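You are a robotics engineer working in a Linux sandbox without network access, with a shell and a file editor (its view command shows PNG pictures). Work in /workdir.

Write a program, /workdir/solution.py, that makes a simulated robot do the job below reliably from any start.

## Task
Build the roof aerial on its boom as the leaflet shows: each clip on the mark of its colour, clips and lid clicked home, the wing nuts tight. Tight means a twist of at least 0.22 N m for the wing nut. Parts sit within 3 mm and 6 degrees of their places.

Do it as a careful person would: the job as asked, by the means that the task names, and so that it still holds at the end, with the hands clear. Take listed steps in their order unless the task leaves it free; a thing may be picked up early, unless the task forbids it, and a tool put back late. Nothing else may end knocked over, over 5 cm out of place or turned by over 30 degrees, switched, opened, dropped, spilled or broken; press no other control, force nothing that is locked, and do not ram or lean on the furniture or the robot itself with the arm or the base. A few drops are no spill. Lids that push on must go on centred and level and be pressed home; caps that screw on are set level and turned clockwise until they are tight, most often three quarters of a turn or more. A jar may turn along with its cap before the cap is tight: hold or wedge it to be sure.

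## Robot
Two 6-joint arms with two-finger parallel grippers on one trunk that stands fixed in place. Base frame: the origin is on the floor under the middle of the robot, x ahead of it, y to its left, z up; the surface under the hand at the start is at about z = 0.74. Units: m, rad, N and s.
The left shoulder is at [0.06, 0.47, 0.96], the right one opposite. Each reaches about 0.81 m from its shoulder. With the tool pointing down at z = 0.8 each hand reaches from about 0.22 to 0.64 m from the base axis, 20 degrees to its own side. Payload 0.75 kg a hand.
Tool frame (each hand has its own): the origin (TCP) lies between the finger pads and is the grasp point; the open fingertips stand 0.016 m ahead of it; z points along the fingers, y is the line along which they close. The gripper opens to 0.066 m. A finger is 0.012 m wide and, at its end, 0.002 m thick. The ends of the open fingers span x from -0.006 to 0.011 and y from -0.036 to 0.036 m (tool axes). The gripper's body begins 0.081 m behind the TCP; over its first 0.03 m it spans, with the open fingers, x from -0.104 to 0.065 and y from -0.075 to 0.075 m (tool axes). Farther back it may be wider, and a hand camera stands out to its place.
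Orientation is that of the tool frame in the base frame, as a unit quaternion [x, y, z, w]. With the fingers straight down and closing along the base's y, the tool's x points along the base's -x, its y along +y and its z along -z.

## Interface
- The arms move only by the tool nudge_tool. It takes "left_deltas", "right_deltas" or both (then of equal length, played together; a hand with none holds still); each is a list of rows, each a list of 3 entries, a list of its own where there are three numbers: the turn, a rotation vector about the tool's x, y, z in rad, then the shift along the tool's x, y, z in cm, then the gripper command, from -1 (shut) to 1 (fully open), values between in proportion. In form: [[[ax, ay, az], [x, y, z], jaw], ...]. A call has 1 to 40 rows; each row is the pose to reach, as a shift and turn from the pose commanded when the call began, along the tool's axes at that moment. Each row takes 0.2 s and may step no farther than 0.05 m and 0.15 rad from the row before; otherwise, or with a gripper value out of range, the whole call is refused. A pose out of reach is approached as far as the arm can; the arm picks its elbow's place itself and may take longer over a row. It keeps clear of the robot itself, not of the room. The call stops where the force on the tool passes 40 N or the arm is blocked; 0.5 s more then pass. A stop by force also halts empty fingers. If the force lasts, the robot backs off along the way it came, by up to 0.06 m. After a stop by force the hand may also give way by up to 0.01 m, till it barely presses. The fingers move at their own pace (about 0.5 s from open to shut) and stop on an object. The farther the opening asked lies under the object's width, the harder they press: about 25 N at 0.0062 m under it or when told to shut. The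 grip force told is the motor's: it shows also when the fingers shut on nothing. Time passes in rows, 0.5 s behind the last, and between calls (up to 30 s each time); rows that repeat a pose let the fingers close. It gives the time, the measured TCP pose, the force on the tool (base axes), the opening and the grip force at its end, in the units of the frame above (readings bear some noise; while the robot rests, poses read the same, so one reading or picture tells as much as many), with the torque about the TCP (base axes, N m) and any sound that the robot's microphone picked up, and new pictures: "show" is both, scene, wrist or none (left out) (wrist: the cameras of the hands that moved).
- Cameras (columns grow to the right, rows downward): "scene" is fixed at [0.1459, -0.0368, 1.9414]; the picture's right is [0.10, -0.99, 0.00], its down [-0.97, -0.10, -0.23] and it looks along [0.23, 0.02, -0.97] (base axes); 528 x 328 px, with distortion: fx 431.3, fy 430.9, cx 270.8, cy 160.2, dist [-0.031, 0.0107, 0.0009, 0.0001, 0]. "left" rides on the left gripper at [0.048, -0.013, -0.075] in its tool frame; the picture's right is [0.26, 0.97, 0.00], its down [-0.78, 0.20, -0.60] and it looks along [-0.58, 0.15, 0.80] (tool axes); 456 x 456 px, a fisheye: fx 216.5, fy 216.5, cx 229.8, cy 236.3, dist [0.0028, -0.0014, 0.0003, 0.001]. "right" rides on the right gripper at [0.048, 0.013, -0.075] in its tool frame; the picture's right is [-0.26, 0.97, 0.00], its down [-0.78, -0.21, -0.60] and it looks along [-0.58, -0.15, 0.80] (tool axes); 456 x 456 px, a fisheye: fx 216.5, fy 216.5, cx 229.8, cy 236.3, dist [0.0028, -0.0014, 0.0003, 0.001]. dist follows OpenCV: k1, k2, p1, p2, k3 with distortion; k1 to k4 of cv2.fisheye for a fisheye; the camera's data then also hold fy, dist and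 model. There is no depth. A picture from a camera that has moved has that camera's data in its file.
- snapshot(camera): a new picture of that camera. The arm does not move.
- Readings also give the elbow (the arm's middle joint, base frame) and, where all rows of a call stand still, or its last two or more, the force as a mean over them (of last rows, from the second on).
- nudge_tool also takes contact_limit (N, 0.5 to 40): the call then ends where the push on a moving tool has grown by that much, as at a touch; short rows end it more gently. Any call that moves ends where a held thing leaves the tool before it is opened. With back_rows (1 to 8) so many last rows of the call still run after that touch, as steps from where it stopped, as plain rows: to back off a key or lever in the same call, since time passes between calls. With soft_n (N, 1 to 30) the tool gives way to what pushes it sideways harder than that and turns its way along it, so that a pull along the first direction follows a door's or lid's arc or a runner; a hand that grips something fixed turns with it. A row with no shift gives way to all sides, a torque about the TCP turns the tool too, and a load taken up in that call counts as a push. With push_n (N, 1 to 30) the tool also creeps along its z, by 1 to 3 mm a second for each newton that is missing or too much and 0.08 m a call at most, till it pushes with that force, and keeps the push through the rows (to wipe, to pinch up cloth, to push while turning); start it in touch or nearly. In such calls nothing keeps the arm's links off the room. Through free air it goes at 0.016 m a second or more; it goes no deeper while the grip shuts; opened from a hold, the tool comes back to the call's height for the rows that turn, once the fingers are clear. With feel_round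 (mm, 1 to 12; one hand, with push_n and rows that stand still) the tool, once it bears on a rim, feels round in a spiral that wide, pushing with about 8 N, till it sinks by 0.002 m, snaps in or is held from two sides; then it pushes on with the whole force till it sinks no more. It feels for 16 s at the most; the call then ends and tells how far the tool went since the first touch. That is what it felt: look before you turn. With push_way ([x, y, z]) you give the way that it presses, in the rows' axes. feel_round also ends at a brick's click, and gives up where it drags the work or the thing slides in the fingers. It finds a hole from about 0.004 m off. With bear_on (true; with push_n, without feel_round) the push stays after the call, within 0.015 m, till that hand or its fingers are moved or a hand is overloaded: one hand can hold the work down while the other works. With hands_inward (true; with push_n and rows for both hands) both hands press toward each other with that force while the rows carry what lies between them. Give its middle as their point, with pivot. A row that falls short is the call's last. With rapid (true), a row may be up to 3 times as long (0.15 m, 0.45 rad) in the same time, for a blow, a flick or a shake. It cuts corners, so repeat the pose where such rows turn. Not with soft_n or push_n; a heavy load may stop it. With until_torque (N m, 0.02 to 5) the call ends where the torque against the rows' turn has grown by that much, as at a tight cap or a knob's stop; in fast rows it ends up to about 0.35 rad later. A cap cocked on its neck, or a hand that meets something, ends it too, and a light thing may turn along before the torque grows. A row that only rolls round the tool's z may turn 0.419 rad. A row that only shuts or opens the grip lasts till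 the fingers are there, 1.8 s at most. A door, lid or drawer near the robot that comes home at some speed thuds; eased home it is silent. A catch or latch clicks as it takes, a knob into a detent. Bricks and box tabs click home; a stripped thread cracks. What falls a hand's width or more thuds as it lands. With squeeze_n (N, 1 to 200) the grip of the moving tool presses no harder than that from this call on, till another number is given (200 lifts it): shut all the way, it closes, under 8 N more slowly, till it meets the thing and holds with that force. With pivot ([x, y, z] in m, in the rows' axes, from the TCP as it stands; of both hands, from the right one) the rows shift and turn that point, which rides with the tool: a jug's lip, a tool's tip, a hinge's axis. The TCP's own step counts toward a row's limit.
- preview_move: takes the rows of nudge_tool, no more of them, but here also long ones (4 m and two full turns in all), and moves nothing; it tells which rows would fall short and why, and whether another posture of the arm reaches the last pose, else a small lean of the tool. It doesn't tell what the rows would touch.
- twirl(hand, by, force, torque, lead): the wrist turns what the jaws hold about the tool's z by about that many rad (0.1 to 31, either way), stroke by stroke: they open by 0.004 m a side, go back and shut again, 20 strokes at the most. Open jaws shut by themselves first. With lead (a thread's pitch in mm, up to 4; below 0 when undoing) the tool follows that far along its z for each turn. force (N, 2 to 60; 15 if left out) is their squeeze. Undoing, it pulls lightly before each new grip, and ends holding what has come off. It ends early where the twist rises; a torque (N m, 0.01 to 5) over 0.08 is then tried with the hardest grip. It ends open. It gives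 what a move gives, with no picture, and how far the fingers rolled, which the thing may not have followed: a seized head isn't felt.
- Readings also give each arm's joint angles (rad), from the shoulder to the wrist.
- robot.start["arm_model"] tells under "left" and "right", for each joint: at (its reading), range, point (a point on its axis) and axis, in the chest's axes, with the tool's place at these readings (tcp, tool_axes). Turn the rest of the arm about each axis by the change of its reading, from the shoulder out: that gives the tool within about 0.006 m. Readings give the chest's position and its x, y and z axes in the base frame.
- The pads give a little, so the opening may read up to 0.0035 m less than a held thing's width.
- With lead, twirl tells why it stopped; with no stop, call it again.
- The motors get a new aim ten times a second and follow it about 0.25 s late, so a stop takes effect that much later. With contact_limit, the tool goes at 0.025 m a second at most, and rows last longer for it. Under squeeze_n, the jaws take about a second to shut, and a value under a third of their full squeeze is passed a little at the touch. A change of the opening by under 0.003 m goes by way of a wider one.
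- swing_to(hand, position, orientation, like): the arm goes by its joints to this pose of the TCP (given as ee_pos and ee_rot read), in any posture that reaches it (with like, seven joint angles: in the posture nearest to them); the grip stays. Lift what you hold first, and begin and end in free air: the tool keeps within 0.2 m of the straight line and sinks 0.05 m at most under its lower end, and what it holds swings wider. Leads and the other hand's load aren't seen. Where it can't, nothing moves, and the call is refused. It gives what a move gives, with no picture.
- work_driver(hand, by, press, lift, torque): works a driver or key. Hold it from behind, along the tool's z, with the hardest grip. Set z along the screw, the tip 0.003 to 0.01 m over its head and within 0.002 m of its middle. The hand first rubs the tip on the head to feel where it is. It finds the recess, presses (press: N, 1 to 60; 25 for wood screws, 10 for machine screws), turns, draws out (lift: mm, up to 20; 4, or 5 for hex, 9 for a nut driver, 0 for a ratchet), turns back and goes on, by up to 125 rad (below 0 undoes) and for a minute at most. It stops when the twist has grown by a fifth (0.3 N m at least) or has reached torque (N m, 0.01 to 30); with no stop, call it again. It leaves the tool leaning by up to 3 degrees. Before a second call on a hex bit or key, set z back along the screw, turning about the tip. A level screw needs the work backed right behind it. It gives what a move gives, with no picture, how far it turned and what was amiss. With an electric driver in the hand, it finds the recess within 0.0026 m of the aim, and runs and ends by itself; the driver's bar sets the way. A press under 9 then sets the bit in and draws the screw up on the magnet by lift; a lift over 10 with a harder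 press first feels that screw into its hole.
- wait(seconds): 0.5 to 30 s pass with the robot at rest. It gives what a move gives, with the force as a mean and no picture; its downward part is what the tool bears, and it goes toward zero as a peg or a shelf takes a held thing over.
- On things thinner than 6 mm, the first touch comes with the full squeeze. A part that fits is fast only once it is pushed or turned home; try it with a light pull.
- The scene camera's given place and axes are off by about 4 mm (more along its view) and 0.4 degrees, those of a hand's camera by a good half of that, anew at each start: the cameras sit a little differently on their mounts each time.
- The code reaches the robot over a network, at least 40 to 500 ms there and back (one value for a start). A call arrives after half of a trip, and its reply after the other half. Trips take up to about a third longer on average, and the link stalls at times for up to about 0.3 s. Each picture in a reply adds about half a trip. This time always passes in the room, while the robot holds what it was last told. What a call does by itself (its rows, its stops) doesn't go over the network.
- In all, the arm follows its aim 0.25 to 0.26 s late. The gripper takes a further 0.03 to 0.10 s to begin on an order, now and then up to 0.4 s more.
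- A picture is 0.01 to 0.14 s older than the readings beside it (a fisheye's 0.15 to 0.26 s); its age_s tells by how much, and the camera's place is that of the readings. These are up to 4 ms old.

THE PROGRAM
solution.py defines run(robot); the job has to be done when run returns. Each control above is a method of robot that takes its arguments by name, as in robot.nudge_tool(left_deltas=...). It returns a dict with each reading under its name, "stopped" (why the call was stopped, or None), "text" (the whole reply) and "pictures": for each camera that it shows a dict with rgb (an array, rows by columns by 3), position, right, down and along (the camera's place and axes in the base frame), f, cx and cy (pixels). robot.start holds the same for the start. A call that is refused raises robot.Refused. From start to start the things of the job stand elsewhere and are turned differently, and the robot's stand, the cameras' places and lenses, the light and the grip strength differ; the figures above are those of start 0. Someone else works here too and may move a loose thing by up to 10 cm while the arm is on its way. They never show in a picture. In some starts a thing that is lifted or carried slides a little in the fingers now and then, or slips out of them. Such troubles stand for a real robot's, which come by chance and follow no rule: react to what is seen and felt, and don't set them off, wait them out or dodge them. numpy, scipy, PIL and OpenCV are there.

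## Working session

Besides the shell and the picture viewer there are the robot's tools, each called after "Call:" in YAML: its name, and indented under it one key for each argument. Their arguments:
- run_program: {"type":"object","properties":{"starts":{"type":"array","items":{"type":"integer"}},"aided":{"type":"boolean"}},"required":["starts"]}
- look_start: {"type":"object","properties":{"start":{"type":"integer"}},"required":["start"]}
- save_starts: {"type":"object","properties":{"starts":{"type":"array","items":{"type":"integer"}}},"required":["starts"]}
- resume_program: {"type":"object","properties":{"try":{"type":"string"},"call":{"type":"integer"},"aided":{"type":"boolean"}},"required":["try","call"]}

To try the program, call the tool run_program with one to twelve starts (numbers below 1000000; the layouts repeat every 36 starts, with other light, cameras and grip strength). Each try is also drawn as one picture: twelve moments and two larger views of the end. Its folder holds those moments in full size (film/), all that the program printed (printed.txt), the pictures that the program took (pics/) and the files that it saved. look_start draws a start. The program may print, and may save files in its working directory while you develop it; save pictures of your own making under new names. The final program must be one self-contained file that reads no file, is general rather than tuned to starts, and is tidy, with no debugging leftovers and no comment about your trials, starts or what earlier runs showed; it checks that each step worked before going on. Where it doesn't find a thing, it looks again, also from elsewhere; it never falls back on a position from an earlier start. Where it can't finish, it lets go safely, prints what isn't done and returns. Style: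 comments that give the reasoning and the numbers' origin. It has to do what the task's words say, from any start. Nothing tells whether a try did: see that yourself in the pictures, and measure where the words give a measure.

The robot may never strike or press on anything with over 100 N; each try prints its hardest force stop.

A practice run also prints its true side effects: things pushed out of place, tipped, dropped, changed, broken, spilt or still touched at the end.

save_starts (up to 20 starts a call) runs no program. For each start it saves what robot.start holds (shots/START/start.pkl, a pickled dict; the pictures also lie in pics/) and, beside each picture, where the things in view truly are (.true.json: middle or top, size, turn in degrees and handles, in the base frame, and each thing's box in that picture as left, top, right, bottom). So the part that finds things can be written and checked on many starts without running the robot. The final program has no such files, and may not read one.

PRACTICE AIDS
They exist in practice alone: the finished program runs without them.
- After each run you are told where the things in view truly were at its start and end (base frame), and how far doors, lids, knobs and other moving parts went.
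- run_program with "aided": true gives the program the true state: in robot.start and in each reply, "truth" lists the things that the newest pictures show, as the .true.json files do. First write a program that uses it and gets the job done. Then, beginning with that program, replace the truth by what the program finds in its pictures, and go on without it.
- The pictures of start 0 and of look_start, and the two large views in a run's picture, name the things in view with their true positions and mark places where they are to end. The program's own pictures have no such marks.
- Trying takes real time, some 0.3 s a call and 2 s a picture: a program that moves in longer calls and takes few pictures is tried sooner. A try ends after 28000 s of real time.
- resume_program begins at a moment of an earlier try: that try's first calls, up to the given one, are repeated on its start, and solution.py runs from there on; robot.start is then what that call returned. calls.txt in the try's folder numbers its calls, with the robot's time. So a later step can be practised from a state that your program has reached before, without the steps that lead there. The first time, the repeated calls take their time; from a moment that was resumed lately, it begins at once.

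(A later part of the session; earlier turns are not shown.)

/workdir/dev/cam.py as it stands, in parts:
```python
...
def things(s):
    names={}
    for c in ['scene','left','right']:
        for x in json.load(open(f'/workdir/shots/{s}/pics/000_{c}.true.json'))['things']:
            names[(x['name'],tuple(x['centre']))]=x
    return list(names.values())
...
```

```bash
cd /workdir && cat dev/mk.sh dev/logwrap.py dev/rp.py dev/t1.py dev/x1.py dev/xa.py dev/x2.py dev/x3.py
```

```text
#!/bin/bash
# mk.sh [experiment]: dev build with logging
cd /workdir; cat src/[0-9]*.py $(for f in "$@"; do echo dev/$f.py; done) dev/logwrap.py > solution.py; python3 -c "import ast;ast.parse(open('solution.py').read())"


# ---- dev only
import pickle, time, traceback
np.set_printoptions(suppress=True, precision=1, linewidth=200)
class Logged:
    def __init__(s, robot):
        s.r = robot; s.start = robot.start; s.Refused = robot.Refused; s.log = [('start', {}, dict(robot.start))]; s.truth = list(robot.start.get('truth', []))
    def __getattr__(s, name):
        def f(**kw):
            o = getattr(s.r, name)(**kw); s.log.append((name, kw, dict(o)))
            if o.get('pictures'):
                for t in o.get('truth', []):
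                    c = [k for k, x in enumerate(s.truth) if x['name'] == t['name']]
                    d = [norm(np.subtract(s.truth[k]['centre'], t['centre'])) for k in c]
                    if not c or t['name'] == 'wing nut' and len(c) < 3 and min(d) > .01: s.truth.append(t)
                    else: s.truth[c[int(np.argmin(d))]] = t
            return o
        return f
def true_pose(t): return pose((t['centre'][0], t['centre'][1], TABLE if 'boom' in t['name'] else t['centre'][2] - t['size'][2] / 2), (0, 0, np.radians(t['yaw'] + 90)))
_run = run
def run(robot):
    global LOG
    LOG = Logged(robot); t0 = time.process_time()
    try: _run(LOG)
    except Exception: print(traceback.format_exc()[-600:])
    finally:
        if type(robot).__name__ != 'Replay': pickle.dump(LOG.log, open('log.pkl', 'wb'))
        print('calls', len(LOG.log), 'pics', sum(len(o.get('pictures') or ()) for _, _, o in LOG.log), 'cpu %.0f' % (time.process_time() - t0))
import os;os.environ['OPENBLAS_NUM_THREADS']='1'
import sys,json;sys.path[:0]=['/workdir','/workdir/dev']
import solution
from solution import *
from cam import things as truth0
class Replay:
    class Refused(Exception): pass
    def __init__(s,run): s.L=pickle.load(open(f'/workdir/runs/{run}/log.pkl','rb'));s.start=s.L[0][2];s.i=0
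    def __getattr__(s,name):
        def f(**kw):
            s.i+=1;assert s.L[s.i][0]==name,(s.i,name,s.L[s.i][0]);return s.L[s.i][2]
        return f
def err(th,T):
    c=[true_pose(t) for t in T if th.name.rstrip(' 123') in t['name']];d=min((step_between(p,th.pose) for p in c),key=lambda d:norm(d[:3]))
    return np.r_[min(((th.pose-p)[:2,3] for p in c),key=norm)*1e3,(d[5]/DEGREE+90)%180-90]
def draw(view,fits,k=2,roi=None):
    im=cv2.resize((255*(np.clip(view.rgb[...,::-1],0,255)/255.)**.7).astype(np.uint8),None,fx=k,fy=k,interpolation=cv2.INTER_CUBIC)
    for f in fits:
        if hasattr(f,'outline'):
            for x,y in f.outline.pixels(f.place): cv2.circle(im,(int(((x+.5)*k-.5)*8),int(((y+.5)*k-.5)*8)),5,(0,255,0) if f.good else (0,0,255),-1,cv2.LINE_AA,3)
    return im if roi is None else im[roi[1]*k:roi[3]*k,roi[0]*k:roi[2]*k]
def sheet(ims,cols,name='a.png'):
    ims=list(ims)
    while len(ims)%cols: ims.append(np.zeros_like(ims[0]))
    cv2.imwrite('/workdir/tmp/'+name,np.vstack([np.hstack(ims[i:i+cols]) for i in range(0,len(ims),cols)]))
from rp import *
run=sys.argv[1];robot=Replay(run);T=truth0(int(run.split('start')[1])%36)
belief=Belief();arms=[Arm(robot,h,belief) for h in HANDS];V=[]
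for n,k,o in robot.L[1:]:
    if n=='snapshot':
        (h,p),=o['pictures'].items();V.append(View(arms[h=='right'],p))
    else:
        for a in arms:a.take_readings(o);a.hand.read(a.angles)
t0=time.time()
parts=[Thing(belief,c+' director',director_solids(c)) for c in COLOURS]+[Thing(belief,n,globals()[n+'_solids']()) for n in('reflector','dipole','saddle','strap','lid','nut','nut','nut')]
room=Room(belief,parts);print('t',time.time()-t0)
for a in arms:
    print([round(float(room.observe_fingers(v).support),2) for v in V if v.arm is a],belief.values[a.camera.slot]*1e3)
b=room.boom
C=[next(room.likely_places(b,[v],GRID[50:300,200:700],8*MM),(0,None)) for v in V if abs(camera_pose(v)[1,3])<.22];print([c[0] for c in C]);s,p=max(C,key=lambda c:c[0]);b.put(None,p,doubt((20,20,.1),(.05,.05,4)));b.found=True;print(s,err(b,T),'t',time.time()-t0)
I=[]
for v in sorted(V,key=lambda v:norm((camera_pose(v)-p)[:3,3])):
    f=room.observe(v,[b])[b];print(V.index(v),f.in_sight and len(f.outline.points),'%.2f %.2f'%(f.support,f.contrast),err(b,T),belief.values[v.arm.hand.offset]*1e3);I.append(draw(v,[f],1))
sheet(I[:8],4);print('t',time.time()-t0)
for th in parts: room.find(th,V);print('    ',err(th,T))
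print('t',time.time()-t0)
cv2.imwrite('/workdir/tmp/b.png',np.vstack([plan_view(V,p,z)[::-1,::-1]*255 for p,z in(('table',0),('steel',.014))]))
def survey_poses(hand):
    lanes = (0.62, 0.46, 0.3, 0.14) if hand == 'left' else (-0.46, -0.3, -0.14)
    for x, y, tilt in [(0.36, y, 0) for y in lanes] + [(0.54, y, 20) for y in lanes[::-1]]:
        yield pose((x, y, 0.96), (0, 0, y - shoulder(hand)[1])) @ pose(turn=(0, -tilt * DEGREE, 0)) @ FINGERS_DOWN

def run(robot):
    belief = Belief(); arms = [Arm(robot, h, belief) for h in HANDS]
    park = lambda a: a.follow([joint_angles(a.name, pose((0.3, -0.47 * HANDS[a.name], 1.0)) @ FINGERS_DOWN)])
    for a in arms: park(a)
    for a in arms:
        for p in survey_poses(a.name):
            q = joint_angles(a.name, p); a.follow([q]); a.view()
        park(a)
def setup(robot):
    global belief, arms, room, P
    belief = Belief(); arms = {h: Arm(robot, h, belief) for h in HANDS}
    P = {c: Thing(belief, c + ' director', director_solids(c)) for c in COLOURS}
    P.update({n: Thing(belief, n.rstrip('123'), globals()[n.rstrip('123') + '_solids']()) for n in ('reflector', 'dipole', 'saddle', 'strap', 'lid', 'nut1', 'nut2', 'nut3')})
    room = Room(belief, list(P.values())); V = []
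    for a in arms.values(): a.set_opening(1); a.slide(raised(a.hand.pose, max(0, .9 - a.hand.pose[2, 3]))); park(a)
    robot.snapshot(camera='scene')
    T = list(robot.truth)
    for th in [room.boom] + room.parts:
        t = next((t for t in T if t['name'].endswith(th.name)), None)
        if t: T.remove(t); th.put(None, true_pose(t), doubt((.5, .5, .3), (.05, .05, .4))); th.found = True
    for a in arms.values():
        if a.name not in USE: continue
        for x, y, yaw in ((.4, .3, .5), (.47, .14, -.5)):
            a.follow([joint_angles(a.name, pose((x, -y * HANDS[a.name], .95), (0, 0, yaw)) @ FINGERS_DOWN)]); v = a.view(); room.observe_fingers(v); room.observe(v, room.things())
        park(a)
def park(a): a.follow([joint_angles(a.name, pose((0.3, -0.47 * HANDS[a.name], 1.0)) @ FINGERS_DOWN)])
def tr(th):
    t = min((t for t in LOG.truth if t['name'].endswith(th.name)), key=lambda t: norm(t['centre'] - th.pose[:3, 3]))
    c = apply(th.pose, (th.shape.low + th.shape.high) / 2)
    return 'true', np.array(t['centre']) * 1e3, t['yaw'], t['tilt'], 'est', c * 1e3, '%.1f %.1f' % (np.arctan2(th.pose[1, 0], th.pose[0, 0]) / DEGREE - 90, np.arccos(th.pose[2, 2]) / DEGREE)
def look(a, th, tag):
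    f = room.observe(a.view(), room.things())
    print(len(LOG.log) - 1, tag, 'boom %.2f part %.2f %.2f' % (f[room.boom].support, f[th].support, f[th].contrast), *tr(th))
def fine(q): return (q > [-2, -1, .65, -1.5, .25, -2.9]).all() and (q < [2, 1.17, 2.6, 1.5, 2.1, 2.9]).all()
def pick(a, th, seat, yaw, floor, width, pitches=(0, 10, -10, 20, -20, 30, -30, 40, -40)):
    C = []
    for pitch in pitches:
        for fl in (0, np.pi):
            for sy in (0, np.pi):
                p = pitch * DEGREE; g = pose((0, 0, (floor + 6 * np.cos(p) + 7 * abs(np.sin(p))) * MM), (0, 0, yaw + fl)) @ pose(turn=(0, p, 0)) @ FINGERS_DOWN @ pose((-1.5 * MM, 0, -10 * MM))
                Q = [a.hand.angles_for(raised(m @ g, h)) for m in (th.pose, room.boom.pose @ seat @ about_z(sy)) for h in (0, .06)]
                if all(map(fine, Q)): C.append((abs(pitch) + abs(Q[2][5]), g, seat @ about_z(sy), pitch))
    _, g, seat, pitch = min(C, key=lambda c: c[0]); print('---', th.name, 'pitch', pitch)
    a.asked_opening = min(.066, (width + 18) * MM)
    a.follow([a.hand.angles_for(raised(th.pose @ g, .1))]); a.settle(raised(th.pose @ g, .03), .03, .002); look(a, th, 'over')
    a.settle(raised(th.pose @ g, .02)); a.settle(th.pose @ g); print('miss', step_between(th.pose @ g, a.hand.pose) * 1e3)
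    o = a.set_opening(0); th.put(a.hand, inv(a.hand.pose) @ th.pose, doubt(1.5, (1.5, 3, 1.5)))
    a.slide(raised(a.hand.pose, .11), .02); look(a, th, 'held %.1f' % (a.opening * 1e3))
    return seat
def goal(th, seat, h): return raised(room.boom.pose @ seat, h * MM) @ inv(th.local)
def bring(a, th, seat, h):
    a.follow([a.hand.angles_for(goal(th, seat, h + 40))]); a.settle(goal(th, seat, h + 6)); th.loosen(doubt(.5, 1)); look(a, th, 'above')
    a.settle(goal(th, seat, h)); look(a, th, 'near')
def sound(o): return [(k, v) for k, v in o.items() if 'sound' in k or 'hear' in k] or ''
def state(a, th, seat, o):
    d = step_between(room.boom.pose @ seat, th.pose)
    return (th.pose - room.boom.pose @ seat)[:3, 3] * 1e3, d[3:] / DEGREE, 'F', a.force, sound(o), o['stopped'] or ''
def lower(a, th, seat, depths=(4, 8, 12, 16, 20, 25, 30), limit=30):
    o = a.slide(goal(th, seat, 0), .004); print('  down', *state(a, th, seat, o))
    base = last = a.aim(a.angles, a.ways)
    for d in depths:
        new = raised(base, -d * MM); o = a.play([last, new, new]); last = new; print('  +%d' % d, *state(a, th, seat, o))
        if sound(o) or o['stopped'] or a.force[2] > limit: break
    if not o['stopped']: o = a.play([last, raised(last, d * MM * .8)]); print('  ease', *state(a, th, seat, o))
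def release(a, th, width):
    a.set_opening((width + 10) * MM); th.put(room.boom, inv(room.boom.pose) @ th.pose, doubt(2, 3)); a.slide(raised(a.hand.pose, .04)); look(a, th, 'left'); a.slide(raised(a.hand.pose, .04), .04)
def at(y, z): return pose((0, y * MM, z * MM))
USE = ('left',)
def run(robot):
    setup(robot); a = arms['left']
    for n, seat, yaw, floor, w, h in (('saddle', at(222, 48), np.pi / 2, 1.5, 32, 30), ('reflector', at(122, 36), 0, 13.5, 26, 21), ('strap', at(222, 64), np.pi / 2, 5, 26, 14)):
        th = P[n]; seat = pick(a, th, seat, yaw, floor, w); bring(a, th, seat, h); lower(a, th, seat, (4, 8, 12), limit=15); release(a, th, w)
    th = P['nut3']; seat = pick(a, th, at(264, 67), 0, 9, 33); bring(a, th, seat, 11); lower(a, th, raised(seat, .006), (3, 6, 9), limit=12); look(a, th, 'on')
def run(robot):
    def nut():
        n = min((t for t in robot.snapshot(camera='left')['truth'] if 'nut' in t['name']), key=lambda t: -t['centre'][2]); return n['centre'][2], n['yaw']
    def roll(a, jaw, step=.4, **k):
        n = int(abs(a) / step) + 1
        return robot.nudge_tool(left_deltas=[[[0, 0, a * (i + 1) / n], [0, 0, 0], jaw] for i in range(n)], **k)
    def jaw(j): return robot.nudge_tool(left_deltas=[[[0, 0, 0], [0, 0, 0], j]] * 2)
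    for s in range(4):
        t0 = jaw(.4)['clock']; roll(-np.pi, .4); o = jaw(-1); print('\nstroke', o['clock'] - t0, o['left_grip_width']); q0 = o['left_joint angles'][6]; hi = 0
        for i in range(24):
            o = roll(np.pi / 24, -1); lag = np.pi / 24 * (i + 1) - (q0 - o['left_joint angles'][6]); print('%.0f/%.2f' % (lag * 1e3, o['left_torque'][2]), o.get('heard', ''), end='')
            hi += o['left_torque'][2] > .12 or hi > 0
            if hi: print(nut(), o['left_grip_width'], o['stopped'])
            if hi > 7 or o['left_torque'][2] > 1: return
```

View /workdir/start0/pics/000_scene.png

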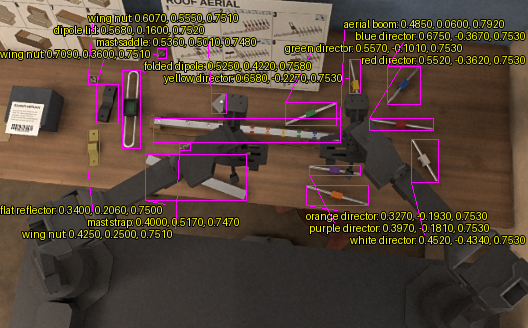

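```bash
cd /workdir && cat dev/cam.py dev/lay.py; ls shots | head -50; ls runs/015_start0 runs/013_start0; tail -5 runs/013_start0/calls.txt; python3 -c "
import sys;sys.path[:0]=['dev']
from cam import things
for t in things(0): print({k:t[k] for k in t if k!='box'})
"
```

```text
import numpy as np, cv2, pickle, json, glob
from scipy.spatial.transform import Rotation as Rot
def camR(p): return np.array([p['right'],p['down'],p['along']]).T
def rays(p,uv):
    uv=np.asarray(uv,float).reshape(-1,2)
    K=np.array([[p['f'],0,p['cx']],[0,p['fy'],p['cy']],[0,0,1]])
    if p['model']=='fisheye':
        m=(uv-[p['cx'],p['cy']])/[p['f'],p['fy']]; r=np.linalg.norm(m,axis=1); t=r.copy(); k=p['dist']
        for _ in range(6): t=r/(1+k[0]*t**2+k[1]*t**4+k[2]*t**6+k[3]*t**8)
        d=np.c_[m*(np.sin(t)/np.maximum(r,1e-9))[:,None],np.cos(t)]
    else:
        m=cv2.undistortPoints(uv[:,None],K,np.array(p['dist'],float))[:,0]; d=np.c_[m,np.ones(len(m))]
    return d
def onplane(p,uv,z):
    d=rays(p,uv)@camR(p).T; o=np.array(p['position'])
    return o+d*((z-o[2])/d[:,2])[:,None]
def projc(p,X):
    if p['model']=='fisheye':
        r=np.linalg.norm(X[:,:2],axis=1); t=np.arctan2(r,X[:,2]); k=p['dist']
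        td=t*(1+k[0]*t**2+k[1]*t**4+k[2]*t**6+k[3]*t**8)
        return X[:,:2]*(td/np.maximum(r,1e-12))[:,None]*[p['f'],p['fy']]+[p['cx'],p['cy']]
    K=np.array([[p['f'],0,p['cx']],[0,p['fy'],p['cy']],[0,0,1]])
    return cv2.projectPoints(X[:,None].astype(float),np.zeros(3),np.zeros(3),K,np.array(p['dist'],float))[0][:,0]
def proj(p,X):
    return projc(p,(np.asarray(X,float).reshape(-1,3)-p['position'])@camR(p))
def things(s):
    names={}
    for c in ['scene','left','right']:
        for x in json.load(open(f'/workdir/shots/{s}/pics/000_{c}.true.json'))['things']:
            names[(x['name'],tuple(x['centre']))]=x
    return list(names.values())
def crop(p,c,half,n=300,gamma=0.7):
    """virtual pinhole view centred on world point c, world z up"""
    o=np.array(p['position']); z=np.array(c)-o; D=np.linalg.norm(z); z/=D
    x=np.cross(z,[0,0,1.]); x/=np.linalg.norm(x); y=np.cross(z,x)
    u=np.linspace(-half,half,n); U,V=np.meshgrid(u,u)
    X=np.array(c)+U[...,None]*x+V[...,None]*y
    uv=proj(p,X.reshape(-1,3)).reshape(n,n,2).astype(np.float32)
    im=cv2.remap(p['rgb'],uv[...,0],uv[...,1],cv2.INTER_CUBIC)
    return (255*(im/255.)**gamma).astype(np.uint8)[...,::-1].copy()
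def sheet(ims,cols,name):
    ims=list(ims)
    while len(ims)%cols: ims.append(np.zeros_like(ims[0]))
    cv2.imwrite('/workdir/tmp/'+name,np.vstack([np.hstack(ims[i:i+cols]) for i in range(0,len(ims),cols)]))
def ortho(p,z,x0,x1,y0,y1,k=3000,gamma=0.7):
    xs=np.arange(x1,x0,-1/k); ys=np.arange(y1,y0,-1/k); Y,X=np.meshgrid(ys,xs)
    uv=proj(p,np.c_[X.ravel(),Y.ravel(),np.full(X.size,z)]).reshape(*X.shape,2).astype(np.float32)
    im=cv2.remap(p['rgb'],uv[...,0],uv[...,1],cv2.INTER_CUBIC)
    return (255*(im/255.)**gamma).astype(np.uint8)[...,::-1].copy()
from cam import *
import sys
COL={'red':(0,0,255),'orange':(0,128,255),'yellow':(0,220,220),'green':(0,160,0),'blue':(255,0,0),'purple':(200,0,160),'white':(150,150,150)}
def draw(s,k=280):
    im=np.full((int(.62*k),int(1.42*k),3),255,np.uint8)
    P=lambda x,y:(int((0.78-y)*k*8),int((0.84-x)*k*8))
    for sg in (1,-1):
        cv2.circle(im,P(.06,.47*sg),int(.585*k*8),(200,220,200),1,cv2.LINE_AA,3)
    for t in things(s):
        c=np.array(t['centre'][:2]); a=np.radians(t['yaw']); R=np.array([[np.cos(a),-np.sin(a)],[np.sin(a),np.cos(a)]])
        pts=c+(np.array([[1,1],[1,-1],[-1,-1],[-1,1]])*np.array(t['size'][:2])/2)@R.T
        cv2.polylines(im,[np.array([P(*p) for p in pts])],True,COL.get(t['name'].split()[0],(0,0,0)),1,cv2.LINE_AA,3)
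        if 'boom' in t['name']:
            cv2.line(im,P(c[0]+.155,c[1]+.23),P(c[0]+.155,c[1]-.19),(120,120,220),1,cv2.LINE_AA,3)
    cv2.putText(im,str(s),(5,15),0,.5,(0,0,0),1); im[-1]=0; im[:,-1]=0
    return im
if __name__=='__main__': sheet([draw(s) for s in range(36)],4,'a.png')
0
1
10
11
12
13
14
15
16
17
18
19
2
20
21
22
23
24
25
26
27
28
29
3
30
31
32
33
34
35
4
5
6
7
8
9
runs/013_start0:
calls.txt
film
film.png
log.pkl
pics
printed.txt
solution.py

runs/015_start0:
calls.txt
film
film.png
log.pkl
pics
printed.txt
solution.py
114 189.1 s snapshot
115 217.6 s twirl
116 217.7 s snapshot
117 281.1 s twirl
118 281.2 s snapshot
{'name': 'flat reflector', 'centre': [0.34, 0.206, 0.75], 'size': [0.026, 0.3, 0.021], 'yaw': -15.0, 'tilt': 0, 'foot_top_z': [0.74, 0.761]}
{'name': 'mast saddle', 'centre': [0.536, 0.501, 0.748], 'size': [0.11, 0.032, 0.016], 'yaw': -5.0, 'tilt': 0, 'foot_top_z': [0.74, 0.756]}
{'name': 'mast strap', 'centre': [0.4, 0.517, 0.747], 'size': [0.11, 0.026, 0.015], 'yaw': -169.0, 'tilt': 0, 'foot_top_z': [0.74, 0.755]}
{'name': 'red director', 'centre': [0.552, -0.362, 0.753], 'size': [0.016, 0.184, 0.027], 'yaw': -3.0, 'tilt': 0, 'foot_top_z': [0.74, 0.767]}
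{'name': 'orange director', 'centre': [0.327, -0.193, 0.753], 'size': [0.016, 0.176, 0.027], 'yaw': -11.0, 'tilt': 0, 'foot_top_z': [0.74, 0.767]}
{'name': 'yellow director', 'centre': [0.658, -0.227, 0.753], 'size': [0.016, 0.168, 0.027], 'yaw': 104.0, 'tilt': 0, 'foot_top_z': [0.74, 0.767]}
{'name': 'green director', 'centre': [0.557, -0.101, 0.753], 'size': [0.016, 0.16, 0.027], 'yaw': -151.0, 'tilt': 0, 'foot_top_z': [0.74, 0.767]}
{'name': 'blue director', 'centre': [0.675, -0.367, 0.753], 'size': [0.016, 0.152, 0.027], 'yaw': 54.0, 'tilt': 0, 'foot_top_z': [0.74, 0.767]}
{'name': 'purple director', 'centre': [0.397, -0.181, 0.753], 'size': [0.016, 0.144, 0.027], 'yaw': 178.0, 'tilt': 0, 'foot_top_z': [0.74, 0.767]}
{'name': 'white director', 'centre': [0.452, -0.434, 0.753], 'size': [0.016, 0.136, 0.027], 'yaw': 122.0, 'tilt': 0, 'foot_top_z': [0.74, 0.767]}
{'name': 'folded dipole', 'centre': [0.525, 0.422, 0.758], 'size': [0.04, 0.243, 0.036], 'yaw': -84.0, 'tilt': 0, 'foot_top_z': [0.74, 0.776]}
{'name': 'dipole lid', 'centre': [0.568, 0.16, 0.752], 'size': [0.04, 0.05, 0.025], 'yaw': -131.0, 'tilt': 0, 'foot_top_z': [0.74, 0.765]}
{'name': 'wing nut', 'centre': [0.425, 0.25, 0.751], 'size': [0.034, 0.015, 0.022], 'yaw': 122.0, 'tilt': 0, 'foot_top_z': [0.74, 0.762]}
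{'name': 'wing nut', 'centre': [0.709, 0.36, 0.751], 'size': [0.034, 0.015, 0.022], 'yaw': -36.0, 'tilt': 0, 'foot_top_z': [0.74, 0.762]}
{'name': 'wing nut', 'centre': [0.607, 0.555, 0.751], 'size': [0.034, 0.015, 0.022], 'yaw': 47.0, 'tilt': 0, 'foot_top_z': [0.74, 0.762]}
{'name': 'aerial boom', 'centre': [0.485, 0.06, 0.792], 'size': [0.564, 0.018, 0.045], 'yaw': -90.0, 'tilt': 0, 'foot_top_z': [0.77, 0.815]}
```

```bash
cd /workdir/dev && python3 lay.py
```

```text
(no output)
```

View /workdir/tmp/a.png

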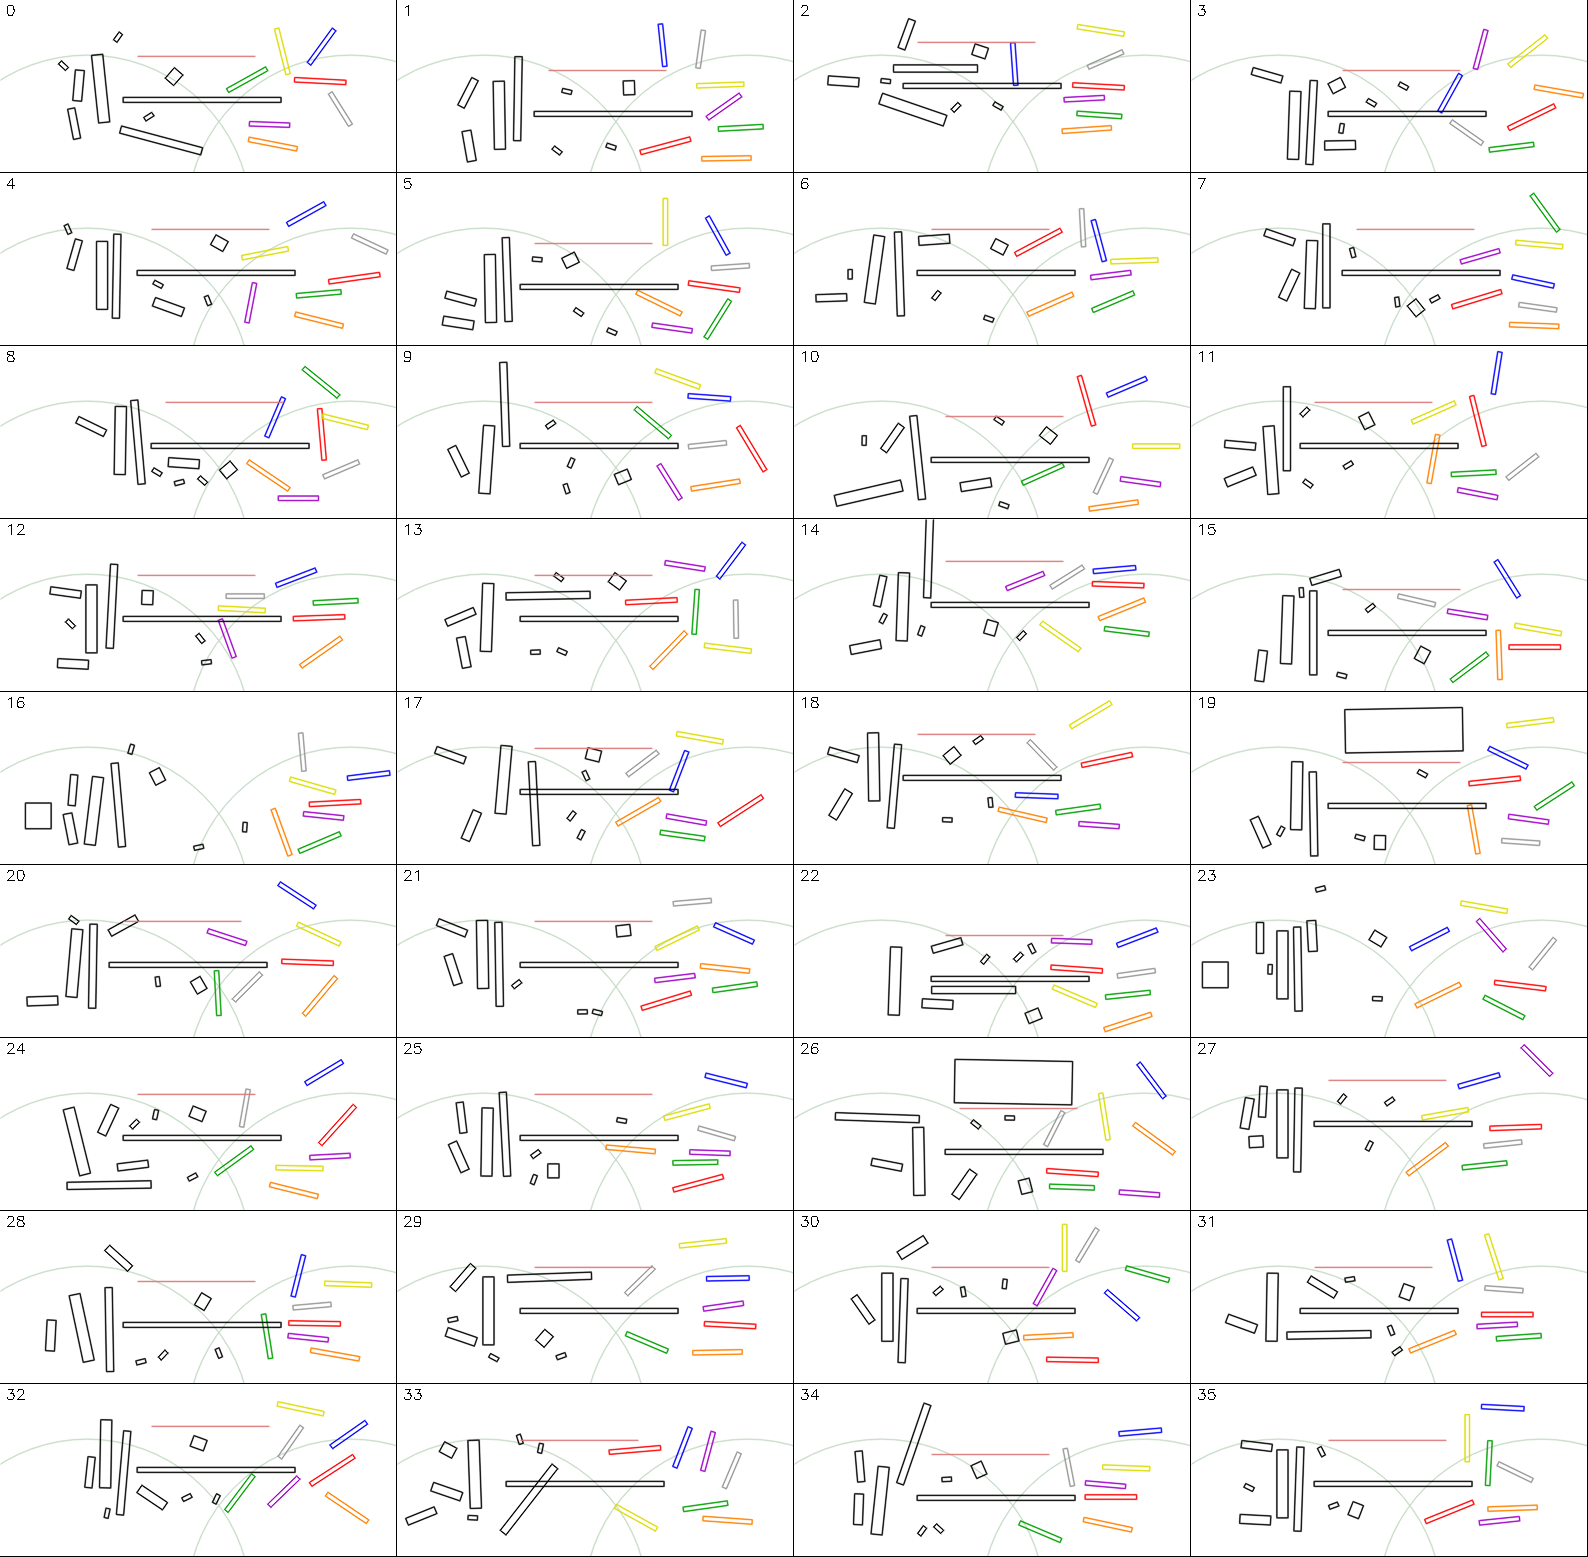

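```bash
cd /workdir && cat > dev/x4.py <<'EOF'
def run(robot):
    def nut():
        n = min((t for t in robot.snapshot(camera='left')['truth'] if 'nut' in t['name']), key=lambda t: -t['centre'][2]); return n['centre'][2], n['yaw']
    def roll(a, jaw, dz=0, step=.4, **k):
        n = int(abs(a) / step) + 1
        return robot.nudge_tool(left_deltas=[[[0, 0, a * (i + 1) / n], [0, 0, dz * (i + 1) / n], jaw] for i in range(n)], **k)
    def jaw(j): return robot.nudge_tool(left_deltas=[[[0, 0, 0], [0, 0, 0], j]] * 2)
    print(robot.start['left_joint angles'])
    jaw(.3); roll(-np.pi / 2, .3, .25)
    for s in range(6):
        t0 = jaw(.3)['clock']; roll(-np.pi, .3); o = jaw(-1); print('\nstroke %.1f' % (o['clock'] - t0), o['left_grip_width'], o['left_torque']); q0 = o['left_joint angles'][6]
        o = roll(np.pi, -1, .05, .2, until_torque=.2)
        print('t %.1f' % (o['clock'] - t0), 'went %.3f' % (q0 - o['left_joint angles'][6]), o['left_torque'], o['left_contact_force'], o['left_grip_width'], o['stopped'], o.get('heard'), nut())
        if o['stopped']: break
    print(o['text'][:300]); q0 = o['left_joint angles'][6]
    for i in range(30):
        o = roll(.06, -1); lag = .06 * (i + 1) - (q0 - o['left_joint angles'][6]); print('%.0f' % (lag * 1e3), o['left_torque'], o.get('heard', ''), nut(), o['left_grip_width'], o['stopped'])
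        if o['left_torque'][2] > 1.2 or o.get('heard'): break
EOF
dev/mk.sh x4
```

```text
(no output)
```

Call:
resume_program:
  try: "013_start0"
  call: 118
  aided: true

```text
start 0: the program ran to its end; ended at 347 s after 82 calls; force stops 0; side effects: ae nut2 is still touched; picture: runs/016_start0/film.png
truly, at the start (base frame, m): flat reflector middle [0.34, 0.206, 0.75], turned -15.0 degrees; mast saddle middle [0.536, 0.501, 0.748], turned -5.0 degrees; mast strap middle [0.4, 0.517, 0.747], turned -169.0 degrees; red director middle [0.552, -0.362, 0.753], turned -3.0 degrees; orange director middle [0.327, -0.193, 0.753], turned -11.0 degrees; yellow director middle [0.658, -0.227, 0.753], turned 104.0 degrees; green director middle [0.557, -0.101, 0.753], turned -151.0 degrees; blue director middle [0.675, -0.367, 0.753], turned 54.0 degrees; purple director middle [0.397, -0.181, 0.753], turned 178.0 degrees; white director middle [0.452, -0.434, 0.753], turned 122.0 degrees; folded dipole middle [0.525, 0.422, 0.758], turned -84.0 degrees; dipole lid middle [0.568, 0.16, 0.752], turned -131.0 degrees; wing nut middle [0.425, 0.25, 0.751], turned 122.0 degrees; wing nut middle [0.709, 0.36, 0.751], turned -36.0 degrees; wing nut middle [0.607, 0.555, 0.751], turned 47.0 degrees; aerial boom middle [0.485, 0.06, 0.792], turned -90.0 degrees
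truly, at the end (base frame, m): flat reflector middle [0.486, 0.181, 0.787], turned 90.0 degrees; mast saddle middle [0.486, 0.282, 0.797], turned -90.0 degrees; mast strap middle [0.487, 0.282, 0.812], turned 90.0 degrees; red director middle [0.552, -0.362, 0.753], turned -3.0 degrees; orange director middle [0.327, -0.193, 0.753], turned -11.0 degrees; yellow director middle [0.658, -0.227, 0.753], turned 104.0 degrees; green director middle [0.557, -0.101, 0.753], turned -151.0 degrees; blue director middle [0.675, -0.367, 0.753], turned 54.0 degrees; purple director middle [0.397, -0.181, 0.753], turned 178.0 degrees; white director middle [0.452, -0.434, 0.753], turned 122.0 degrees; folded dipole middle [0.525, 0.422, 0.758], turned -84.0 degrees; dipole lid middle [0.568, 0.16, 0.752], turned -131.0 degrees; wing nut middle [0.425, 0.25, 0.751], turned 122.0 degrees; wing nut middle [0.709, 0.36, 0.751], turned -36.0 degrees; wing nut middle [0.488, 0.324, 0.818], turned 85.0 degrees; aerial boom middle [0.486, 0.06, 0.793], turned -90.0 degrees
[0.311, 0.496, 0.0, 1.634, 0.049, 1.012, -2.531]

stroke 3.4 0.0029 [-0.07, -0.09, -0.01]
t 7.3 went 3.126 [-0.05, 0.12, 0.07] [-3.1, 1.7, 1.1] 0.0029 None None (0.819, 111.0)

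stroke 3.4 0.0029 [-0.08, 0.15, 0.02]
t 7.3 went 3.125 [-0.1, -0.06, 0.07] [-5.6, 2.0, 0.3] 0.0029 None None (0.819, -70.0)

stroke 3.4 0.0029 [-0.06, 0.16, -0.02]
t 7.4 went 3.126 [-0.05, 0.07, 0.05] [-2.4, 0.9, 0.8] 0.0029 None None (0.818, 111.0)

stroke 3.4 0.0029 [-0.07, 0.0, 0.03]
t 5.7 went 1.089 [-0.02, -0.1, -0.02] [-2.3, 2.0, -0.5] 0.0 stopped in row 7 (left hand): the held thing left the tool; the commanded pose is now the measured one None (0.818, 85.0)
clock: 316.6
left_ee_pos: [0.4885, 0.3262, 0.8356]
left_ee_rot: [-0.398, 0.917, -0.019, -0.012]
left_contact_force: [-2.3, 2.0, -0.5]
left_torque: [-0.02, -0.1, -0.02]
left_grip_width: 0.0
left_finger_force: 19.5
left_joint angles: [0.304, 0.501, 0.0, 1.628, 0.052, 1.007, 1.094]
left_elbow: [0.247, 
11 [0.04, 0.1, 0.0]  (0.818, 85.0) 0.0 None
9 [0.01, 0.14, 0.02]  (0.818, 85.0) 0.0 None
9 [-0.01, -0.11, -0.04]  (0.818, 85.0) 0.0 None
8 [0.04, 0.08, -0.01]  (0.818, 85.0) 0.0 None
9 [-0.01, -0.1, -0.01]  (0.818, 85.0) 0.0 None
8 [0.01, 0.02, 0.06]  (0.818, 85.0) 0.0 None
8 [0.04, 0.02, 0.04]  (0.818, 85.0) 0.0 None
13 [0.01, 0.15, 0.01]  (0.818, 85.0) 0.0 None
13 [0.01, 0.13, 0.04]  (0.818, 85.0) 0.0 None
12 [-0.01, 0.09, 0.04]  (0.818, 85.0) 0.0 None
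11 [0.04, -0.13, 0.01]  (0.818, 85.0) 0.0 None
12 [-0.01, 0.02, 0.01]  (0.818, 85.0) 0.0 None
12 [-0.03, 0.15, 0.01]  (0.818, 85.0) 0.0 None
13 [0.0, 0.11, 0.0]  (0.818, 85.0) 0.0 None
12 [0.02, 0.1, -0.01]  (0.818, 85.0) 0.0 None
14 [0.01, 0.12, 0.0]  (0.818, 85.0) 0.0 None
13 [-0.04, 0.12, 0.03]  (0.818, 85.0) 0.0 None
9 [0.01, -0.08, 0.02]  (0.818, 85.0) 0.0 None
16 [0.01, 0.11, 0.04]  (0.818, 85.0) 0.0 None
13 [-0.05, -0.08, -0.01]  (0.818, 85.0) 0.0 None
12 [0.02, 0.06, -0.02]  (0.818, 85.0) 0.0 None
11 [0.05, 0.1, -0.02]  (0.818, 85.0) 0.0 None
12 [-0.02, -0.08, 0.0]  (0.818, 85.0) 0.0 None
14 [0.03, 0.1, 0.01]  (0.818, 85.0) 0.0 None
10 [0.04, 0.13, 0.0]  (0.818, 85.0) 0.0 None
7 [0.02, 0.01, -0.01]  (0.818, 85.0) 0.0 None
9 [0.02, 0.0, 0.02]  (0.818, 85.0) 0.0 None
12 [0.01, 0.02, 0.02]  (0.818, 85.0) 0.0 None
9 [0.01, 0.01, 0.02]  (0.818, 85.0) 0.0 None
10 [0.01, 0.11, 0.06]  (0.818, 85.0) 0.0 None
calls 83 pics 35 cpu 0
```

```bash
cd /workdir && python3 -c "
import pickle
for r in ('012_start0','013_start0','016_start0'):
    L=pickle.load(open(f'runs/{r}/log.pkl','rb'))
    print(r,len(L))
    for n,k,o in (L[-10:] if r<'016' else L[:26]):
        if 'left_ee_pos' in o: print(n,o['left_ee_pos'],o['left_grip_width'],o['left_contact_force'],o['left_joint angles'])
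"; ls runs/016_start0/pics | head
```

```text
012_start0 111
nudge_tool [0.4879, 0.3242, 0.8482] 0.0331 [1.8, -1.1, 1.9] [0.312, 0.483, 0.0, 1.611, 0.044, 1.049, 0.328]
nudge_tool [0.489, 0.3239, 0.8437] 0.0331 [1.0, -0.6, 1.4] [0.311, 0.492, 0.0, 1.614, 0.044, 1.031, 0.326]
nudge_tool [0.4878, 0.3246, 0.8413] 0.0331 [1.2, -0.4, 2.1] [0.311, 0.492, 0.0, 1.623, 0.045, 1.023, 0.332]
nudge_tool [0.4885, 0.3244, 0.8424] 0.0331 [-0.9, 0.5, 1.2] [0.311, 0.494, 0.0, 1.616, 0.045, 1.03, 0.326]
nudge_tool [0.4882, 0.3244, 0.838] 0.0331 [0.1, -0.2, 7.9] [0.309, 0.499, 0.0, 1.625, 0.049, 1.014, 0.323]
nudge_tool [0.4887, 0.3244, 0.8379] 0.0331 [-0.8, 1.1, 13.3] [0.309, 0.499, 0.0, 1.625, 0.049, 1.011, 0.323]
nudge_tool [0.4887, 0.3244, 0.8379] 0.0331 [-3.1, 1.3, 10.2] [0.309, 0.499, 0.0, 1.625, 0.049, 1.011, 0.323]
013_start0 9
start [0.4888, 0.3243, 0.8377] 0.0331 [-2.8, 0.3, 11.6] [0.309, 0.499, 0.0, 1.625, 0.049, 1.011, 0.323]
wait [0.4888, 0.3243, 0.8377] 0.0331 [-1.7, 0.6, 9.6] [0.309, 0.499, 0.0, 1.625, 0.049, 1.011, 0.323]
twirl [0.4865, 0.3237, 0.8413] 0.066 [-4.2, 1.3, -0.8] [0.312, 0.494, 0.0, 1.62, 0.047, 1.031, 0.342]
twirl [0.4848, 0.3249, 0.8388] 0.0509 [-0.3, -0.3, -1.2] [0.312, 0.494, 0.0, 1.628, 0.045, 1.025, 0.38]
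twirl [0.4852, 0.3248, 0.8371] 0.0509 [-1.9, 0.1, -0.1] [0.311, 0.496, 0.0, 1.634, 0.049, 1.012, -2.531]
016_start0 83
start [0.4853, 0.3251, 0.8368] 0.0509 [-1.5, 0.6, -1.2] [0.311, 0.496, 0.0, 1.634, 0.049, 1.012, -2.531]
nudge_tool [0.4854, 0.3251, 0.8368] 0.043 [-1.3, 0.0, 0.6] [0.311, 0.496, 0.0, 1.634, 0.049, 1.014, -2.531]
nudge_tool [0.4861, 0.3245, 0.8371] 0.043 [-2.1, -0.6, 1.0] [0.311, 0.496, 0.0, 1.632, 0.051, 1.012, -0.97]
nudge_tool [0.4866, 0.3243, 0.837] 0.043 [-0.5, 0.2, 0.7] [0.311, 0.496, 0.0, 1.632, 0.051, 1.009, -0.963]
nudge_tool [0.4864, 0.3244, 0.837] 0.043 [-2.8, 0.2, 0.3] [0.311, 0.497, 0.0, 1.632, 0.051, 1.011, 2.175]
nudge_tool [0.486, 0.324, 0.837] 0.0029 [-4.3, 1.3, 1.3] [0.311, 0.497, 0.0, 1.63, 0.054, 1.012, 2.182]
nudge_tool [0.4857, 0.3251, 0.8366] 0.0029 [-3.1, 1.7, 1.1] [0.311, 0.497, 0.0, 1.632, 0.047, 1.016, -0.944]
nudge_tool [0.4859, 0.325, 0.8365] 0.043 [-1.9, 0.7, 1.3] [0.311, 0.499, 0.0, 1.63, 0.047, 1.016, -0.953]
nudge_tool [0.4865, 0.3239, 0.8364] 0.043 [-3.4, 0.6, 0.8] [0.311, 0.499, 0.0, 1.63, 0.052, 1.012, 2.166]
nudge_tool [0.4865, 0.3235, 0.8363] 0.0029 [-0.3, 0.4, 4.6] [0.311, 0.499, 0.0, 1.63, 0.056, 1.011, 2.176]
nudge_tool [0.4858, 0.3255, 0.836] 0.0029 [-5.6, 2.0, 0.3] [0.309, 0.499, 0.0, 1.632, 0.047, 1.016, -0.949]
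nudge_tool [0.4859, 0.3254, 0.836] 0.043 [-0.9, 0.9, 0.3] [0.309, 0.499, 0.0, 1.63, 0.047, 1.016, -0.958]
nudge_tool [0.4862, 0.3236, 0.8359] 0.043 [-0.5, 0.6, 0.8] [0.311, 0.501, 0.0, 1.63, 0.054, 1.011, 2.164]
nudge_tool [0.4867, 0.3233, 0.8357] 0.0029 [-0.3, -0.1, 6.3] [0.311, 0.501, 0.0, 1.63, 0.054, 1.007, 2.178]
nudge_tool [0.4857, 0.3258, 0.8354] 0.0029 [-2.4, 0.9, 0.8] [0.309, 0.501, 0.0, 1.632, 0.047, 1.014, -0.948]
nudge_tool [0.4856, 0.3256, 0.8353] 0.043 [0.0, -0.3, 0.7] [0.309, 0.501, 0.0, 1.632, 0.047, 1.014, -0.955]
nudge_tool [0.487, 0.3242, 0.8351] 0.043 [-0.1, -0.4, 1.1] [0.311, 0.501, 0.0, 1.632, 0.051, 1.004, 2.176]
nudge_tool [0.4858, 0.3237, 0.835] 0.0029 [-2.2, 1.4, 2.8] [0.311, 0.501, 0.0, 1.632, 0.054, 1.009, 2.183]
nudge_tool [0.4885, 0.3262, 0.8356] 0.0 [-2.3, 2.0, -0.5] [0.304, 0.501, 0.0, 1.628, 0.052, 1.007, 1.094]
nudge_tool [0.4889, 0.3262, 0.8356] 0.0 [1.2, -0.8, 0.1] [0.304, 0.501, 0.0, 1.628, 0.052, 1.004, 1.045]
nudge_tool [0.489, 0.3262, 0.8355] 0.0 [1.7, 0.2, -0.3] [0.304, 0.501, 0.0, 1.628, 0.052, 1.004, 0.983]
150_left.json
150_left.png
157_left.json
157_left.png
163_left.json
163_left.png
168_left.json
168_left.png
174_left.json
174_left.png
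```

```bash
cd /workdir && sed -i 's/roll(-np.pi \/ 2, .3, .25)/print(roll(-np.pi \/ 2, .3, 1.1)["left_ee_pos"])/' dev/x4.py && dev/mk.sh x4
```

```text
(no output)
```

Call:
resume_program:
  try: "013_start0"
  call: 118
  aided: true

```text
start 0: the program ran to its end; ended at 282 s after 2 calls; force stops 0; side effects: none; picture: runs/017_start0/film.png
truly, at the start (base frame, m): flat reflector middle [0.34, 0.206, 0.75], turned -15.0 degrees; mast saddle middle [0.536, 0.501, 0.748], turned -5.0 degrees; mast strap middle [0.4, 0.517, 0.747], turned -169.0 degrees; red director middle [0.552, -0.362, 0.753], turned -3.0 degrees; orange director middle [0.327, -0.193, 0.753], turned -11.0 degrees; yellow director middle [0.658, -0.227, 0.753], turned 104.0 degrees; green director middle [0.557, -0.101, 0.753], turned -151.0 degrees; blue director middle [0.675, -0.367, 0.753], turned 54.0 degrees; purple director middle [0.397, -0.181, 0.753], turned 178.0 degrees; white director middle [0.452, -0.434, 0.753], turned 122.0 degrees; folded dipole middle [0.525, 0.422, 0.758], turned -84.0 degrees; dipole lid middle [0.568, 0.16, 0.752], turned -131.0 degrees; wing nut middle [0.425, 0.25, 0.751], turned 122.0 degrees; wing nut middle [0.709, 0.36, 0.751], turned -36.0 degrees; wing nut middle [0.607, 0.555, 0.751], turned 47.0 degrees; aerial boom middle [0.485, 0.06, 0.792], turned -90.0 degrees
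truly, at the end (base frame, m): flat reflector middle [0.485, 0.182, 0.786], turned 90.0 degrees; mast saddle middle [0.485, 0.282, 0.796], turned -90.0 degrees; mast strap middle [0.485, 0.282, 0.811], turned 90.0 degrees; red director middle [0.552, -0.362, 0.753], turned -3.0 degrees; orange director middle [0.327, -0.193, 0.753], turned -11.0 degrees; yellow director middle [0.658, -0.227, 0.753], turned 104.0 degrees; green director middle [0.557, -0.101, 0.753], turned -151.0 degrees; blue director middle [0.675, -0.367, 0.753], turned 54.0 degrees; purple director middle [0.397, -0.181, 0.753], turned 178.0 degrees; white director middle [0.452, -0.434, 0.753], turned 122.0 degrees; folded dipole middle [0.525, 0.422, 0.758], turned -84.0 degrees; dipole lid middle [0.568, 0.16, 0.752], turned -131.0 degrees; wing nut middle [0.425, 0.25, 0.751], turned 122.0 degrees; wing nut middle [0.709, 0.36, 0.751], turned -36.0 degrees; wing nut middle [0.485, 0.324, 0.819], turned -72.0 degrees; aerial boom middle [0.485, 0.06, 0.792], turned -90.0 degrees
[0.311, 0.496, 0.0, 1.634, 0.049, 1.012, -2.531]
 return robot.nudge_tool(left_deltas=[[[0, 0, a * (i + 1) / n], [0, 0, dz * (i + 1) / n], jaw] for i in range(n)], **k)
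           ~~~~~~~~~~~~~~~~^^^^^^^^^^^^^^^^^^^^^^^^^^^^^^^^^^^^^^^^^^^^^^^^^^^^^^^^^^^^^^^^^^^^^^^^^^^^^^^^^^^^^^^^^^^^^^^
  File "solution.py", line 983, in f
    o = getattr(s.r, name)(**kw); s.log.append((name, kw, dict(o)))
           ~~~~~~~~~~~~^^
Refused: row 1 steps farther than a row can; nothing moved

calls 2 pics 1 cpu 0
```

```bash
cd /workdir && sed -i 's/print(roll(-np.pi \/ 2, .3, 1.1)\["left_ee_pos"\])/roll(-np.pi \/ 2, .3); print(roll(0, .3, 1.1)["left_ee_pos"])/' dev/x4.py && grep -n "1.1" dev/x4.py && dev/mk.sh x4
```

```text
9:    jaw(.3); roll(-np.pi / 2, .3); print(roll(0, .3, 1.1)["left_ee_pos"])
```

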